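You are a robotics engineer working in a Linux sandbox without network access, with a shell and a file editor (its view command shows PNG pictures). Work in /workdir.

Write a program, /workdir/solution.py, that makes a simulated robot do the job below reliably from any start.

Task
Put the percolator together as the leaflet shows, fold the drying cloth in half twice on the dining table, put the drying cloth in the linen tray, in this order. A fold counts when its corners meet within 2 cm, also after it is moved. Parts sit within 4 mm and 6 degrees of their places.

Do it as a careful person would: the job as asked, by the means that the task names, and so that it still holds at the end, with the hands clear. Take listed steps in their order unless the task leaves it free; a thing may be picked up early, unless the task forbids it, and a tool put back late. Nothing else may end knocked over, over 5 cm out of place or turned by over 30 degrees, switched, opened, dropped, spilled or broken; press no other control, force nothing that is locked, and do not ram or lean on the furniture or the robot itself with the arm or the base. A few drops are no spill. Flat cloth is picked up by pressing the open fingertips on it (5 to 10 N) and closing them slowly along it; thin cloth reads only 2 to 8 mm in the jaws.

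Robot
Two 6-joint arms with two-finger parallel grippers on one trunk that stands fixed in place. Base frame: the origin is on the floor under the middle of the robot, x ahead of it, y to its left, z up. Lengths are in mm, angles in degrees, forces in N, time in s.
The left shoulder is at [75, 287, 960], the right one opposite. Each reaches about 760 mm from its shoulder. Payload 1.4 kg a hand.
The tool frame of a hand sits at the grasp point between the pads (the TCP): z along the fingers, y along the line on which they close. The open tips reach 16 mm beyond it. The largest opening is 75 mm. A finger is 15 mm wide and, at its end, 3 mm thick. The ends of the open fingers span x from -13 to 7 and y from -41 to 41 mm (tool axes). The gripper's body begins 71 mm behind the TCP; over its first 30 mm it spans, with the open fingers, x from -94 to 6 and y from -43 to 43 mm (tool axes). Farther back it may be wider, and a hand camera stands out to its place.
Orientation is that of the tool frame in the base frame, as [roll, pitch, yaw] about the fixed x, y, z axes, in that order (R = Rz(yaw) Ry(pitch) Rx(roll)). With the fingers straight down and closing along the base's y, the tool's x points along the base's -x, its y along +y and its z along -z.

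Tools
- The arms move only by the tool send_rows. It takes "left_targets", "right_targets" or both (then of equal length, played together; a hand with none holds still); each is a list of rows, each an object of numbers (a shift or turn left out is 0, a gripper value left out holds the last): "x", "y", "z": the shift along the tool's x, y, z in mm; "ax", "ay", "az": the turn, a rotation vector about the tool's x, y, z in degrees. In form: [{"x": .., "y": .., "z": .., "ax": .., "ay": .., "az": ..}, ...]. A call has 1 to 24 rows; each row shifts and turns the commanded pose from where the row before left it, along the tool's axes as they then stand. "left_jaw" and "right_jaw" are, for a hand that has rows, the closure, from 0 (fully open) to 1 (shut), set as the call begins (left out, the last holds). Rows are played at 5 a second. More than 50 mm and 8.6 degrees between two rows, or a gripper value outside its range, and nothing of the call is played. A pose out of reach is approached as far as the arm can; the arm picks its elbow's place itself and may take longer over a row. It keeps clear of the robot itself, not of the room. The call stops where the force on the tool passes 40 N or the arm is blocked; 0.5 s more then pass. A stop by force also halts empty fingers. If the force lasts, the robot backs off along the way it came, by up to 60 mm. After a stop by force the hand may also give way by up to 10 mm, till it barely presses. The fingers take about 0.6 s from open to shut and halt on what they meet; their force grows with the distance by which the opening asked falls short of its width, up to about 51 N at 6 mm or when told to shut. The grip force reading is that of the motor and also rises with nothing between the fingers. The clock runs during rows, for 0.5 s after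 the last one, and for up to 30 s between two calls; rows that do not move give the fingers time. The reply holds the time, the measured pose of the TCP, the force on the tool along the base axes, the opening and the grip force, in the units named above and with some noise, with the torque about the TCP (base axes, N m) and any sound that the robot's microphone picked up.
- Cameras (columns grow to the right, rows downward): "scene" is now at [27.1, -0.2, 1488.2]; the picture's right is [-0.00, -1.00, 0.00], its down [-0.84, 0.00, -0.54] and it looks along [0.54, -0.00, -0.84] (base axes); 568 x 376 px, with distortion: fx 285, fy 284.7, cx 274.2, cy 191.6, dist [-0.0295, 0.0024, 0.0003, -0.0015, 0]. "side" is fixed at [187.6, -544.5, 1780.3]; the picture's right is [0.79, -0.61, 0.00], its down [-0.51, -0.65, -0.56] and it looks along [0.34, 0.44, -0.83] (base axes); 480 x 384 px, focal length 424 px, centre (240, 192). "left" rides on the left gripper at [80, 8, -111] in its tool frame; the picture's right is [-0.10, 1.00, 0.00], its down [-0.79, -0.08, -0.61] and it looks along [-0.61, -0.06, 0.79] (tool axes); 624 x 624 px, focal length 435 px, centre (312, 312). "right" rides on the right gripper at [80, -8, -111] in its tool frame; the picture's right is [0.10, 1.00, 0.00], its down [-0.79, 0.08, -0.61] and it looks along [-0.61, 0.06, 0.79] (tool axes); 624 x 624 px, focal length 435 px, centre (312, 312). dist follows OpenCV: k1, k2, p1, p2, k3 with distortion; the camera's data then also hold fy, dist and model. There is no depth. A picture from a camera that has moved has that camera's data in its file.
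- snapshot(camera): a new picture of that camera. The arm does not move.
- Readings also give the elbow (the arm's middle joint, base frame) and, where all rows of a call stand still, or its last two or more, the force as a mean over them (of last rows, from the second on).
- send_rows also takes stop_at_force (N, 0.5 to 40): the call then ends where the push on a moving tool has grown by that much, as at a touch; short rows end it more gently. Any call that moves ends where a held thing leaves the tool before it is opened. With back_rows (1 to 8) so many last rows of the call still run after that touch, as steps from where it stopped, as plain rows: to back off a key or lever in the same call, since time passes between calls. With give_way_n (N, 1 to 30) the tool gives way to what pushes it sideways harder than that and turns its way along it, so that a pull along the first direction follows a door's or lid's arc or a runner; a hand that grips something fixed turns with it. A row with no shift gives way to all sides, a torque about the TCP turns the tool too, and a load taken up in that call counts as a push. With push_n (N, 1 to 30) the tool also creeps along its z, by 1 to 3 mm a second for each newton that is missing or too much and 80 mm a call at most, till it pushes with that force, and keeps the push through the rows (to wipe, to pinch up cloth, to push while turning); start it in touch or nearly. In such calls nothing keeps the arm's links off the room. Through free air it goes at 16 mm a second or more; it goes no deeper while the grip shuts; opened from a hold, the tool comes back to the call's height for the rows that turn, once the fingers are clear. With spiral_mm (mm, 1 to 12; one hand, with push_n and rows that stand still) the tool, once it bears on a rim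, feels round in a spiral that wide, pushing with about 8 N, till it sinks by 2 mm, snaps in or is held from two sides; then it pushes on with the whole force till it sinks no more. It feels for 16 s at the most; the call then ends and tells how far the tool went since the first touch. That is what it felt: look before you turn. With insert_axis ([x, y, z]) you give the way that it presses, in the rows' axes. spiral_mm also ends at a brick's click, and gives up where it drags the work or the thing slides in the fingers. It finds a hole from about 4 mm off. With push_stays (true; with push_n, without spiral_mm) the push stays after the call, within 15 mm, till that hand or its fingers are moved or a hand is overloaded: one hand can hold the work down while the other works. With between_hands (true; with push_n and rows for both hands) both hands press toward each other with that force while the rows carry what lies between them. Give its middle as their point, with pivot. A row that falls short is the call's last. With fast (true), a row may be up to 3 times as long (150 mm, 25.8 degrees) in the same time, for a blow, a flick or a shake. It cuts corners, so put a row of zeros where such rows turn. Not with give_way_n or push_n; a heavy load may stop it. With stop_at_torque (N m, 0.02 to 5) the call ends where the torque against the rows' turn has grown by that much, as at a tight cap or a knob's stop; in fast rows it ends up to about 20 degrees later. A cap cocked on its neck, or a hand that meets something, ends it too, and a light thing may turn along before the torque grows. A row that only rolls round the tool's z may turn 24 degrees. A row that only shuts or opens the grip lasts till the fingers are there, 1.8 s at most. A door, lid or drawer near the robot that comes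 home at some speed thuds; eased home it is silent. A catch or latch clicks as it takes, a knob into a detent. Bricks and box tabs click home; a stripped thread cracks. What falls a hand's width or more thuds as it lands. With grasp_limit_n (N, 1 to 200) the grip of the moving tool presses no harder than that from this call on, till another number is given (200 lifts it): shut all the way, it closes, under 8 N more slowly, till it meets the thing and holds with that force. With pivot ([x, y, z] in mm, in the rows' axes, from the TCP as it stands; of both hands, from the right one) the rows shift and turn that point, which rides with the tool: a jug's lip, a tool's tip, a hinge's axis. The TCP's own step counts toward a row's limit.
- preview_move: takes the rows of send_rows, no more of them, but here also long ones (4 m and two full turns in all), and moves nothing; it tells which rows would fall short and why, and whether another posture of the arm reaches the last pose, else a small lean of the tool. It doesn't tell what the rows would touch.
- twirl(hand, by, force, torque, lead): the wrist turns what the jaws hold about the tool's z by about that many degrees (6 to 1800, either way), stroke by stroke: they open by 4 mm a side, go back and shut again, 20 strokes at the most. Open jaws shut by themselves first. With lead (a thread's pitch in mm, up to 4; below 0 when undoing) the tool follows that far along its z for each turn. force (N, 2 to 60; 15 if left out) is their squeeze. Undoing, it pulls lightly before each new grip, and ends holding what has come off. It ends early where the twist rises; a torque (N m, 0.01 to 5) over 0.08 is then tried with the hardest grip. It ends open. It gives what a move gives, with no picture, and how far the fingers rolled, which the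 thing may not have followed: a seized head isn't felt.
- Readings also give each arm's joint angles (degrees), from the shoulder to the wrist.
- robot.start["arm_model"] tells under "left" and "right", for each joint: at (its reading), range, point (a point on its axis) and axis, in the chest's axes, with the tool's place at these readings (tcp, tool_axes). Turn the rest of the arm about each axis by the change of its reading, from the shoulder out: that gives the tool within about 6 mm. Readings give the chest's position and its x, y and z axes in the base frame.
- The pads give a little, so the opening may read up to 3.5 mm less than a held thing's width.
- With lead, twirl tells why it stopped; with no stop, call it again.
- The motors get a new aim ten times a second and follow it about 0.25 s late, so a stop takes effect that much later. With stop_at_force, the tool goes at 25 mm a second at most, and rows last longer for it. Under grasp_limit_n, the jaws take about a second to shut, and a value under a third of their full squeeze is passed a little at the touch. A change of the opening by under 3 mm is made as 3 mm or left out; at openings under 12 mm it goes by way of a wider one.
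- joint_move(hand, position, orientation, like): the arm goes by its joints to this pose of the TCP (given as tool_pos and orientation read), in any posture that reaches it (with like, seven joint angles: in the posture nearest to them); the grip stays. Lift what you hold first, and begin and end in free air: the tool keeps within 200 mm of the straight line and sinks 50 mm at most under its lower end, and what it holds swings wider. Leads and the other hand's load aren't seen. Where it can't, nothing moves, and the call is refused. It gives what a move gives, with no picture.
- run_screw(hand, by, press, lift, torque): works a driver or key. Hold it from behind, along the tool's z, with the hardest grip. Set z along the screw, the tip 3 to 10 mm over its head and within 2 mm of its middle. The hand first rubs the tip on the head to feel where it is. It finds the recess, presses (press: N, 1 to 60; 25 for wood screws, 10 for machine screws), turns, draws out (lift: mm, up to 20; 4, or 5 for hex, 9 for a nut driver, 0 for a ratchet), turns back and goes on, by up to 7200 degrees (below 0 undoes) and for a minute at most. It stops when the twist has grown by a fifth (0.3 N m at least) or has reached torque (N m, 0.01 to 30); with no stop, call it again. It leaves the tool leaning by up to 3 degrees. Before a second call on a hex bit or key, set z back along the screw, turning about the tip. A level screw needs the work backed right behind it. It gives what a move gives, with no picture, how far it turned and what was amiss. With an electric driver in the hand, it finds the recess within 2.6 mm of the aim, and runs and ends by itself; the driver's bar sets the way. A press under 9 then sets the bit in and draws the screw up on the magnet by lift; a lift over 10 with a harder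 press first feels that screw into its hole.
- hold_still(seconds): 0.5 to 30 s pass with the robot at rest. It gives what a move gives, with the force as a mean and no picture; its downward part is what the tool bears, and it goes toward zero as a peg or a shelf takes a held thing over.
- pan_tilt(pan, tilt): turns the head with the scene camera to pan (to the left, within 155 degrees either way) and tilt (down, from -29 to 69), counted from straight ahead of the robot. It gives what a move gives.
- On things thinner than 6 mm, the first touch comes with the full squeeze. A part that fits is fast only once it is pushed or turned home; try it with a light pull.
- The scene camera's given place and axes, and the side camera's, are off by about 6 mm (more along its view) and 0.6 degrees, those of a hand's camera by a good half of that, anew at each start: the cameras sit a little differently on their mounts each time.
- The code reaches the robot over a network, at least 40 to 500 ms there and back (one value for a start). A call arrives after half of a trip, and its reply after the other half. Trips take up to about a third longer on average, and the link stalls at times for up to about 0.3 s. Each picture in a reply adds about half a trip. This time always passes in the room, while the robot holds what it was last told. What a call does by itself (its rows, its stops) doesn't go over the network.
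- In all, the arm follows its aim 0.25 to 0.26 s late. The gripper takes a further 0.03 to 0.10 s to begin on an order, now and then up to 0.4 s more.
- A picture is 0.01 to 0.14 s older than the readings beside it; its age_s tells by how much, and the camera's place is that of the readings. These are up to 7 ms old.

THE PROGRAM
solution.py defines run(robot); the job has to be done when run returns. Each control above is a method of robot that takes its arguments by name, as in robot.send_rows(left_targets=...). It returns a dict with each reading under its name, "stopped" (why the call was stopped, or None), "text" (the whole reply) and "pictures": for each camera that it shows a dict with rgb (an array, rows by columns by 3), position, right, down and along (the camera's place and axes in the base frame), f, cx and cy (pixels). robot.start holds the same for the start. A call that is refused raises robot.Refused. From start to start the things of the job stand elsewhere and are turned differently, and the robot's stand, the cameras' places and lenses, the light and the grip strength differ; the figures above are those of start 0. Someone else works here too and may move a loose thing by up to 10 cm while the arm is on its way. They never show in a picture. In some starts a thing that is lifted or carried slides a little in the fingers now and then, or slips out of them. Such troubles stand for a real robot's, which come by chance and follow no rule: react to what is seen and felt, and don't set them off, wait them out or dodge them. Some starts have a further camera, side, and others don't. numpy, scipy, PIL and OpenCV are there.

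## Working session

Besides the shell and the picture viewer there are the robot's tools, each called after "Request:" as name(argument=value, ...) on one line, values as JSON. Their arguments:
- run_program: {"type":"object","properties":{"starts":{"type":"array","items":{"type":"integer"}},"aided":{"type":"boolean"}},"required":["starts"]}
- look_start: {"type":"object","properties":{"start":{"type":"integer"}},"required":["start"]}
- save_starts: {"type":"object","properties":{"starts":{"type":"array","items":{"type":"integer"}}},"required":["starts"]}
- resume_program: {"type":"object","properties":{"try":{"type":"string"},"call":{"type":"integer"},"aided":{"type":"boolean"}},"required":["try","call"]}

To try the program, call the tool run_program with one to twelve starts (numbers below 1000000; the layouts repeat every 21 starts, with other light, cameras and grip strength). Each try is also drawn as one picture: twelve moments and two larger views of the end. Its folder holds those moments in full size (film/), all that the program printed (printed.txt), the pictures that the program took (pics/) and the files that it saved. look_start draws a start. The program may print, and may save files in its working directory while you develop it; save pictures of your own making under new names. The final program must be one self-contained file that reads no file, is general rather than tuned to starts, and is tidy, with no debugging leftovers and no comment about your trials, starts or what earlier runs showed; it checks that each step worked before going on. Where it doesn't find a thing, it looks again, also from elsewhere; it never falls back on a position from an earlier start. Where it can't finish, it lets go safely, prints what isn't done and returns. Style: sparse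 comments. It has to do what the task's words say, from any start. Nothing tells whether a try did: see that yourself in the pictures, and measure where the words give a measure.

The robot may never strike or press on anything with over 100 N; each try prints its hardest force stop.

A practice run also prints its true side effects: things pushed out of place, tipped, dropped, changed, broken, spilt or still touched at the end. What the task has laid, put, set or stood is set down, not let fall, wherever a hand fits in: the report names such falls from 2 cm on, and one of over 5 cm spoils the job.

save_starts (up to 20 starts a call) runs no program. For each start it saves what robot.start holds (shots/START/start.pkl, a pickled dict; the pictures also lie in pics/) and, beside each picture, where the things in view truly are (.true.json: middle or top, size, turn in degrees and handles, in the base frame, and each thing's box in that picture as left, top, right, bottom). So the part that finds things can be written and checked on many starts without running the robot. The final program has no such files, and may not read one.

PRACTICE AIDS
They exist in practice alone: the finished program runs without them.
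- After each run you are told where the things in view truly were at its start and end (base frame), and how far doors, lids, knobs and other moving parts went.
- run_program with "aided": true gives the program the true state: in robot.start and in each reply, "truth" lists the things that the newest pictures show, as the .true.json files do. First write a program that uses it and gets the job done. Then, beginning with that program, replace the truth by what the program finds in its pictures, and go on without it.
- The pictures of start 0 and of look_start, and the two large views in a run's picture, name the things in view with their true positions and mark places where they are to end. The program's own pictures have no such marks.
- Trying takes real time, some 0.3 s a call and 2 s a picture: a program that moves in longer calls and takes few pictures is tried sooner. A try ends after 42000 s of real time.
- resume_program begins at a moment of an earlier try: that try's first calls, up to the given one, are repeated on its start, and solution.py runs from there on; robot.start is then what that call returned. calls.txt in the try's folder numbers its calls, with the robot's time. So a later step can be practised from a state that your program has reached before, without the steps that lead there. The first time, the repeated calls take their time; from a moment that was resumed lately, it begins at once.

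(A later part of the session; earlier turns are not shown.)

```bash
cd /workdir && wc -l dev/src/*.py dev/*.py && cat dev/src/a_core.py
```

```text
   207 dev/src/a_core.py
    13 dev/src/a_debug.py
   317 dev/src/b_vision.py
   123 dev/src/c_room.py
   103 dev/src/d_drive.py
   120 dev/src/f_assemble.py
    31 dev/base0.py
     5 dev/build.py
    10 dev/cv.py
     9 dev/e1.py
    12 dev/e2.py
    22 dev/e3.py
    19 dev/e4.py
    21 dev/e5.py
    19 dev/f1.py
    24 dev/f2.py
    45 dev/f3.py
    48 dev/f4.py
    53 dev/f5.py
    14 dev/f6.py
    51 dev/f7.py
    27 dev/f8.py
    16 dev/g1.py
    16 dev/g2.py
     3 dev/hc.py
     5 dev/hp.py
    40 dev/kin.py
    19 dev/lib.py
    15 dev/mont.py
    14 dev/ortho.py
    17 dev/t1.py
    23 dev/t2.py
    12 dev/t3.py
    18 dev/t4.py
    17 dev/t5.py
    19 dev/t6.py
    13 dev/t7.py
    13 dev/t8.py
   127 dev/vis0.py
    12 dev/x1.py
    11 dev/x10.py
    14 dev/x11.py
    18 dev/x2.py
    31 dev/x3.py
    19 dev/x4.py
    18 dev/x5.py
    11 dev/x6.py
     7 dev/x7.py
     3 dev/x8.py
     5 dev/x9.py
    13 dev/x_aid.py
   207 dev/x_cl.py
  2049 total
"""Put the percolator together, fold the drying cloth twice and lay it in the linen tray."""
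import itertools

import cv2
import numpy as np
from scipy.ndimage import distance_transform_edt
from scipy.spatial.transform import Rotation

TABLE = 750.0
EYE = np.eye(3)
UP = EYE[2]
DEG = np.pi / 180


class Trouble(Exception):
    """A step has failed."""


def rot(vector):
    return Rotation.from_rotvec(np.reshape(vector, (-1, 3))).as_matrix().reshape(np.shape(vector) + (3,))


def rotvec(matrix):
    return Rotation.from_matrix(np.reshape(matrix, (-1, 3, 3))).as_rotvec().reshape(np.shape(matrix)[:-1])


def norm(v):
    return np.linalg.norm(v, axis=-1)


def unit(v):
    return v / (norm(v)[..., None] + 1e-12)


def skew(v):
    return np.cross(EYE, v)


def heading(v):
    return np.arctan2(v[..., 1], v[..., 0]) / DEG


def level(yaw):
    return np.array([np.cos(yaw * DEG), np.sin(yaw * DEG), 0.0])


def facing(yaw, pitch, spin=0.0):
    """Tool axes with the fingers leaning out from straight down by pitch, toward yaw."""
    turns = [rot(np.multiply.outer(angle, axis) * DEG) for angle, axis in ((yaw, UP), (180.0 - pitch, EYE[1]), (spin, UP))]
    return turns[0] @ turns[1] @ turns[2]


def twists(point, axes):
    """Twists (v, w) of shifts along, and of turns about, three axes through a point."""
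    return np.block([[axes, skew(point) @ axes], [np.zeros((3, 3)), axes]])


class Belief:
    """One Gaussian over all that is uncertain: arm errors, camera errors and the places of things."""

    def __init__(self):
        self.mean, self.cov, self.index = np.zeros(0), np.zeros((0, 0)), {}

    def __getitem__(self, name):
        return self.mean[self.index[name]]

    def reset(self, name, mean, spread):
        if name not in self.index:
            self.index[name] = slice(len(self.mean), len(self.mean) + len(spread))
            self.mean, self.cov = np.pad(self.mean, (0, len(spread))), np.pad(self.cov, (0, len(spread)))
        i = self.index[name]
        self.mean[i] = mean
        self.cov[i, :] = self.cov[:, i] = 0
        self.loosen(name, spread)

    def loosen(self, name, spread):
        i = self.index[name]
        self.cov[i, i] += np.diag(np.square(spread))

    def place(self, name, block):
        """Widen the derivatives by one block to derivatives by the whole state."""
        whole = np.zeros((len(block), len(self.mean)))
        whole[:, self.index[name]] = block
        return whole

    def save(self):
        return self.mean.copy(), self.cov.copy()

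    def restore(self, saved):
        self.mean, self.cov = saved[0].copy(), saved[1].copy()

    def update(self, prior, rows, misses):
        """One Gauss-Newton step from the prior; rows and misses are in standard deviations."""
        mean, cov = prior
        basis, rows = np.linalg.qr(rows)
        misses = basis.T @ misses + rows @ (self.mean - mean)
        gain = np.linalg.solve(rows @ cov @ rows.T + np.eye(len(rows)), rows @ cov).T
        keep = np.eye(len(mean)) - gain @ rows
        self.mean, self.cov = mean + gain @ misses, keep @ cov @ keep.T + gain @ gain.T


class Arm:
    """Kinematics of one arm, and where its tool truly is."""

    JOINTS = [0, 1, 3, 4, 5, 6]
    MASSES = np.triu(np.tile([1.2, 1.0, 0.4, 0.4, 0.7], (5, 1)))
    ERRORS = np.r_[np.array([0.4, 0.15, 0.5, 1.4, 1.2, 1.7]) * DEG,      # zero points
                   np.array([0.06, 0.05, 0.3, 0.5, 0.3]) * DEG,          # sag per N m
                   np.full(5, 0.2 * DEG),                                # backlash
                   4.5, 4.5, 4.0, 0.6 * DEG, 0.7 * DEG,                  # place of the base
                   0.6, 0.6, 0.6]                                        # link lengths
    PLAY = np.r_[np.array([0.09, 0.015, 0.025, 0.04, 0.07, 0.04]) * DEG, 0.2, 0.2, 0.2]

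    def __init__(self, side, start, belief):
        self.side, self.belief = side, belief
        self.mirror = 1 if side == "right" else -1
        model, chest = start["arm_model"][side], np.array(start["chest position"])
        self.zero = np.array(model["at"])[self.JOINTS] * DEG
        self.limits = (np.array(model["range"])[self.JOINTS] + [[3, -3], [3, -3], [12, -3], [3, -3], [4, -4], [4, -4]]).T * DEG
        self.points = np.array(model["point"])[self.JOINTS] + chest
        self.axes = unit(np.array(model["axis"])[self.JOINTS])
        self.skews = [skew(axis) for axis in self.axes]
        self.tcp = np.array(model["tcp"]) + chest
        self.tcp_axes = rot(rotvec(np.array(model["tool_axes"]).T))
        self.base = self.points[0]
        self.read(start)
        p, R = picture_pose(start["pictures"][side])
        self.mount = (p - self.p) @ self.R, self.R.T @ R
        self.aim, self.load = (self.p, self.R), None
        belief.reset(side, 0, self.ERRORS)
        belief.reset(side + " play", 0, self.PLAY)
        belief.reset(side + " mount", 0, [4, 3.5, 4.5] + [0.35 * DEG] * 3)

    def read(self, reply):
        self.p = np.array(reply[self.side + "_tool_pos"])
        self.R = Rotation.from_euler("xyz", reply[self.side + "_orientation"], degrees=True).as_matrix()
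        self.q = np.array(reply[self.side + "_joint angles"])[self.JOINTS] * DEG
        self.width = reply[self.side + "_gripper_width"]
        self.force = np.array(reply[self.side + "_ft_force"])
        self.basis = self.error_basis(*self.chain(self.q))

    def chain(self, q):
        """Tool place, tool axes, joint axes and joint points for a batch of joint angles."""
        R, shift, axes, points = np.broadcast_to(EYE, q.shape[:-1] + (3, 3)), 0, [], []
        for i, K in enumerate(self.skews):
            axes.append(R @ self.axes[i])
            points.append(R @ self.points[i] + shift)
            angle = (q[..., i] - self.zero[i])[..., None, None]
            R = R @ (EYE + np.sin(angle) * K + (1 - np.cos(angle)) * (K @ K))
            shift = points[-1] - R @ self.points[i]
        return R @ self.tcp + shift, R @ self.tcp_axes, np.stack(axes, -2), np.stack(points, -2)

    def error_basis(self, p, R, axes, points):
        """Twists of the tool per unit of each arm error, and per unit of play."""
        joints = np.concatenate([np.cross(points, axes), axes], -1)
        centres = np.concatenate([(points[..., 1:3, :] + points[..., 2:4, :]) / 2, points[..., 4:, :],
                                  (p + R @ [-40, 0, -90])[..., None, :]], -2)
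        levers = self.MASSES @ centres - self.MASSES.sum(1)[:, None] * points[..., 1:, :]
        torque = -0.00981 * np.cross(axes[..., 1:, :], levers)[..., 2:]
        links = unit(np.diff(points[..., 1:5, :], axis=-2)) @ np.eye(3, 6)
        base = np.broadcast_to(twists(self.base, EYE).T, joints.shape)
        loaded = joints[..., 1:, :]
        return (np.concatenate([joints, loaded * torque, loaded * np.tanh(torque / 0.05), base[..., :5, :], links], -2),
                np.concatenate([joints, base[..., :3, :]], -2))

    def corrected(self, p, R, basis):
        twist = self.belief[self.side] @ basis[0] + self.belief[self.side + " play"] @ basis[1]
        return p + twist[..., :3] + np.cross(twist[..., 3:], p), rot(twist[..., 3:]) @ R

    def pose(self):
        return self.corrected(self.p, self.R, self.basis)

    def twist(self):
        return self.belief.place(self.side, self.basis[0].T) + self.belief.place(self.side + " play", self.basis[1].T)

    def true_chain(self, q):
        chain = self.chain(q)
        return self.corrected(*chain[:2], self.error_basis(*chain)) + chain[2:]

    def solve(self, p, R, lever=200.0):
        """Joint angles for a batch of true poses, and by how much they miss; a short lever lets the tool lean."""
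        p, R = np.broadcast_arrays(np.asarray(p, float)[..., None], R)
        p = p[..., 0]
        q = np.zeros(p.shape[:-1] + (6,)) + np.array([0, 30, 90, 45, 90, 0]) * DEG
        q[..., 0] = heading(p - 150 * R[..., 2] - self.base) * DEG * self.axes[0, 2]
        for k in range(24):
            p0, R0, axes, points = self.true_chain(q) if k > 5 else self.chain(q)
            miss = np.concatenate([p - p0, lever * rotvec(R @ R0.swapaxes(-1, -2))], -1)[..., None]
            if k > 5 and np.abs(miss).max() < 0.03:
                break
            J = np.concatenate([np.cross(axes, p0[..., None, :] - points), lever * axes], -1)
            pull = (J @ miss)[..., 0]
            J = J * ~((q <= self.limits[0]) & (pull < 0) | (q >= self.limits[1]) & (pull > 0))[..., None]
            step = np.linalg.solve(J @ J.swapaxes(-1, -2) + 100 * np.eye(6), J @ miss)[..., 0]
            q = np.clip(q + step / np.maximum(1, np.abs(step).max(-1, keepdims=True) / 0.35), *self.limits)
        return q, norm(miss[..., 0])

    def reading_for(self, p, R):
        """What the readings say when the tool is truly at these poses."""
        chain = self.chain(self.solve(p, R)[0])
        true_p, true_R = self.corrected(*chain[:2], self.error_basis(*chain))
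        return p + chain[0] - true_p, chain[1] @ true_R.swapaxes(-1, -2) @ R


def picture_pose(picture):
    axes = np.array([picture["right"], picture["down"], picture["along"]], float).T
    return np.array(picture["position"], float), rot(rotvec(axes))
```

```bash
cd /workdir && cat dev/src/c_room.py dev/src/d_drive.py
```

```text
def box_distance(points, middle, half, yaw=0.0):
    beyond = np.abs((points - middle) @ rot(UP * yaw * DEG)) - half
    return norm(np.maximum(beyond, 0)) + np.minimum(beyond.max(-1), 0)


def polyline(corners, step):
    corners = np.array(corners, float)
    return np.vstack([np.linspace(a, b, int(norm(b - a) / step) + 2) for a, b in zip(corners, corners[1:])])


SPOUT = polyline([(-52, 0, 39), (-68, 0, 62), (-72, 0, 94), (-86, 0, 108)], 9)
HANDLE = polyline([(51, 0, 100), (74, 0, 100), (82, 0, 90), (80, 0, 47), (72, 0, 36), (52, 0, 29)], 9)


def hand_balls(arm, width):
    """Balls (x, y, z, radius) that outline a hand in its tool frame."""
    balls = []
    for z, side in itertools.product((16, 9, 1, -8, -18, -30, -44, -57, -69), (-1, 1)):
        thick, far = (np.interp(z, Fingers.DEPTHS, v) for v in (Fingers.THICKNESS, Fingers.FAR_SIDE))
        balls += [(x, side * (width / 2 + y), z, 0) for x, y in
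                  ((5.4, 0), (5.4, thick), (far, 0), (far, thick), (far / 3, thick), (far / 1.5, thick))]
    balls += [(x, y, -76, 10) for x in (-86, -65, -44, -23, -2) for y in (-36, -12, 12, 36)]
    balls += [(x, y, -102, 16) for x in (-80, -44, -8) for y in (-30, 30)]
    balls += [(-44, 0, -125, 36), (-44, 0, -165, 36), (5, 0, -130, 13), (30, 0, -130, 13), (55, 0, -130, 13)]
    return np.array(balls + [(89, -9 * arm.mirror, -123, 21)])


class Room:
    """What stands about, for keeping the arms clear of it."""

    def __init__(self, belief):
        self.parts = {name: Part(name, belief) for name in SHAPES}
        self.arms = {}
        self.pot_yaw, self.leaflet, self.tray, self.wall = 0.0, None, None, 2000.0

    def standing(self):
        return [part for part in self.parts.values() if part.known and not part.holder]

    def distance(self, points, skip=()):
        """From these points to the nearest thing other than the table."""
        gaps = [box_distance(points, [0, 0, 600], [162, 470, 268]), self.wall - points[..., 0]]
        for part in self.standing():
            if part not in skip:
                p, R = part.pose()
                gaps.append(part.shape.distance((points - p) @ R))
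        if self.parts["pot"].known:
            x, y, z = np.moveaxis((points - self.parts["pot"].at()) @ rot(UP * self.pot_yaw * DEG), -1, 0)
            handle = np.hypot(np.maximum(np.abs(x - 66) - 16, 0), np.maximum(np.abs(z - 65) - 36, 0))
            spout = np.hypot(np.maximum(np.abs(x + 69) - 17, 0), np.maximum(np.abs(z - 73) - 35, 0))
            gaps += [np.hypot(handle, y) - 7, np.hypot(spout, y) - 9]
        if self.leaflet:
            foot, yaw, width = self.leaflet
            x, y, z = np.moveaxis((points - foot) @ rot(UP * yaw * DEG), -1, 0)
            board = np.maximum(np.maximum(0.52 * z - 0.85 * x, -x), z - 262)
            gaps.append(np.hypot(np.maximum(board, 0), np.maximum(np.abs(y) - width / 2, 0)) - 5)
        if self.tray and "tray" not in skip:
            middle, yaw, size = self.tray
            gaps.append(box_distance(points, middle, np.r_[size / 2, 30], yaw))
        return np.min(gaps, 0)

    def balls(self, arm, q, width=None, load=True):
        """Centres and radii of the balls that outline an arm and its load, for a batch of joint angles."""
        p, R, axes, joints = arm.true_chain(q)
        balls = hand_balls(arm, arm.width if width is None else width)
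        if load and arm.load:
            (tool_p, tool_R), (load_p, load_R) = arm.pose(), arm.load.pose()
            skin = np.array([r * level(yaw) + z * UP for r, z in arm.load.shape.section if z == 0 or r > 20
                             for yaw in range(0, 360, 45)])
            balls = np.vstack([balls, np.c_[(skin @ load_R.T + load_p - tool_p) @ tool_R, np.zeros(len(skin))]])
        links = np.concatenate([joints[..., 3:5, :], joints[..., 4:5, :] - 25 * axes[..., 4:5, :] * arm.mirror,
                                (joints[..., 2:3, :] + 2 * joints[..., 3:4, :]) / 3], -2)
        centres = np.concatenate([balls[:, :3] @ R.swapaxes(-1, -2) + p[..., None, :], links], -2)
        return centres, np.r_[balls[:, 3], 45, 38, 38, 42]

    def clearance(self, arm, q, width=None, skip=(), load=True, table=0.0):
        """Least gap between an arm and all else; the fingers' gap to the table counts as greater by `table`."""
        centres, radii = self.balls(arm, q, width, load)
        gaps = np.minimum(self.distance(centres, skip), centres[..., 2] - TABLE + table * (radii == 0)) - radii
        gaps = np.minimum(gaps, norm((centres - arm.base)[..., :2]) - radii - 32 + np.maximum(centres[..., 2] - 1050, 0))
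        other = self.arms["left" if arm.side == "right" else "right"]
        theirs, their_radii = self.balls(other, other.q)
        big, their_big = radii > 15, their_radii > 15
        apart = norm(centres[..., big, None, :] - theirs[their_big]) - radii[big, None] - their_radii[their_big]
        return np.minimum(gaps.min(-1), apart.min((-1, -2)) - 45)

    def route(self, arm, goal, margin=20.0):
        """Joint angles from here to the goal, by way of raised poses where the direct way is not clear."""
        ends, stops = np.array([arm.q, goal]), []
        for q in ends:
            p, R = arm.true_chain(q)[:2]
            inward = unit((arm.base - p) * [1, 1, 0])
            shifts = [up * UP + back * inward for up in (30, 70, 120, 180, 250) for back in (0, 50, 120)]
            stops.append([q] + list(arm.solve(p + np.array(shifts), R, lever=25)[0]))
        allowed = np.minimum(self.clearance(arm, ends) - 0.5, margin)
        tips, known = arm.true_chain(ends)[0], {}

        def leg(a, b):
            if (a, b) not in known:
                first, last = stops[a[0]][a[1]], stops[b[0]][b[1]]
                qs = np.linspace(first, last, int(np.abs(last - first).max() / 0.03) + 2)
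                away = norm(arm.true_chain(qs)[0][:, None] - tips)
                wanted = np.minimum((allowed + 0.25 * np.maximum(away - 25, 0)).min(1), margin)
                known[a, b] = (self.clearance(arm, qs) - wanted).min(), qs
            return known[a, b]

        places = [arm.true_chain(np.array(qs))[0] for qs in stops]
        ways = sorted(itertools.product(range(len(stops[0])), repeat=2), key=lambda w: norm(
            np.diff([tips[0], places[0][w[0]], places[1][w[1]], tips[1]], axis=0)).sum())
        best = -np.inf, None
        for i, j in ways:
            legs, worst = [((0, 0), (0, i)), ((1, j), (1, 0)), ((0, i), (1, j))], np.inf
            for a, b in legs:
                worst = min(worst, leg(a, b)[0]) if worst > best[0] else worst
            if worst > best[0]:
                best = worst, np.vstack([leg(*legs[k])[1] for k in (0, 2, 1)])
            if worst >= 0:
                break
        LOG("route", i, j, round(best[0], 1), allowed)  #D
        if best[0] < -0.8 * margin:
            raise Trouble(f"no clear way for the {arm.side} arm")
        return best[1]


def between(start, goal, step, turn=7.5):
    """Poses along the straight way to the goal, at most a step and a turn apart."""
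    swing = rotvec(goal[1] @ start[1].T)
    count = int(max(norm(goal[0] - start[0]) / step, norm(swing) / DEG / turn)) + 1
    return [(start[0] + (goal[0] - start[0]) * k / count, rot(swing * k / count) @ start[1]) for k in range(1, count + 1)]


class Driver:
    """Moves the arms in true coordinates and takes the pictures."""

    def __init__(self, robot):
        self.robot, self.belief = robot, Belief()
        self.room = Room(self.belief)
        self.room.arms = self.arms = {side: Arm(side, robot.start, self.belief) for side in ("left", "right")}
        self.left, self.right, self.parts = self.arms["left"], self.arms["right"], self.room.parts
        self.fingers = {side: Fingers(arm) for side, arm in self.arms.items()}

    def take(self, reply):
        for arm in self.arms.values():
            arm.read(reply)
            if reply["stopped"] or norm(arm.aim[0] - arm.p) > 10 or norm(rotvec(arm.aim[1] @ arm.R.T)) > 3 * DEG:
                arm.aim = arm.p, arm.R
        self.reply = reply  #D
        if "short" in reply["text"]: LOG("SHORT", " | ".join(l for l in reply["text"].splitlines() if "short" in l)[:600])  #D
        LOG("   t", reply["time"], reply["stopped"] or "", *[(a.side[0], a.pose()[0].round(1), a.force, a.width) for a in self.busy], level=2)  #D
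        return reply["stopped"]

    def play(self, paths, rest=1, **options):
        """Send the arms through these poses, given as the readings count; says why they stopped, if they did."""
        count, rows = max(map(len, paths.values())) + rest, {}
        self.busy = list(paths)  #D
        for arm, path in paths.items():
            path = [arm.aim] + list(path)
            path += path[-1:] * (count + 1 - len(path))
            rows[arm] = [(dict(zip(("x", "y", "z", "ax", "ay", "az"),
                                   map(float, np.r_[(b[0] - a[0]) @ a[1], rotvec(a[1].T @ b[1]) / DEG]))), b)
                         for a, b in zip(path, path[1:])]
        for k in range(0, count, 24):
            for arm in rows:
                arm.aim = rows[arm][k:k + 24][-1][1]
            targets = {arm.side + "_targets": [row for row, _ in rows[arm][k:k + 24]] for arm in rows}
            stopped = self.take(self.robot.send_rows(**targets, **options))
            if stopped:
                return stopped
        return None

    def glide(self, arm, p, R, step=30.0, **options):
        """Straight to a true pose."""
        return self.play({arm: between(arm.aim, arm.reading_for(p, R), step)}, **options)

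    def nudge(self, arm, shift, turn=np.zeros(3), step=20.0, **options):
        """Move by this much from where the tool has got to."""
        arm.aim = arm.p, arm.R
        return self.play({arm: between(arm.aim, (arm.p + shift, rot(turn) @ arm.R), step)}, **options)

    def settle(self, arm, p, R, within=1.0, tries=4):
        for _ in range(tries):
            now_p, now_R = arm.pose()
            turn = rotvec(R @ now_R.T)
            if norm(p - now_p) < within and norm(turn) < within * DEG or self.nudge(arm, p - now_p, turn):
                return

    def travel(self, arm, p, R, lever=200.0):
        """To a true pose by a clear way."""
        self.follow(arm, self.room.route(arm, arm.solve(p, R, lever)[0]))

    def follow(self, arm, qs):
        poses, path, step = list(zip(*arm.chain(qs)[:2])), [arm.aim], 32 if arm.load else 45
        for pose, after in zip(poses, poses[1:] + [None]):
            if after is None or len(between(path[-1], after, step)) > 1:
                path += between(path[-1], pose, step + 3, 8.3)
        stopped = self.play({arm: path[1:]})
        if stopped:
            raise Trouble(f"the {arm.side} arm was stopped on its way: {stopped}")

    def jaws(self, arm, width, rest=3, **options):
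        return self.play({arm: []}, rest, **{arm.side + "_jaw": float(np.clip(1 - width / 75, 0, 1))}, **options)

    def view(self, camera):
        picture = self.robot.snapshot(camera=camera)["pictures"][camera]
        return View(picture, camera, self.belief, self.arms.get(camera))

    def covers(self, view):
        return [part for part in self.parts.values() if part.known] + ([self.fingers[view.name]] if view.arm else [])

    def look(self, arm, *names):
        """Fit the named parts, or all, to a new picture of this hand."""
        view = self.view(arm.side)
        parts = [self.parts[name] for name in names or ("pot", "lid", "cup", "plate", "stem", "knob", "spring")]
        matches = track(view, [part for part in parts if part.known], self.covers(view))
        SHOW(self, view, parts, matches)  #D
        return matches

    def calibrate(self, arm, widths=(75, 48, 24)):
        """Find how the hand's camera sits, from its own fingers."""
        for width in widths:
            if abs(arm.width - width) > 3:
                self.jaws(arm, width, rest=5)
            view = self.view(arm.side)
            match = track(view, [self.fingers[arm.side]], [])
            LOG("calibrate", arm.side, match, self.belief[arm.side + " mount"])  #D
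```

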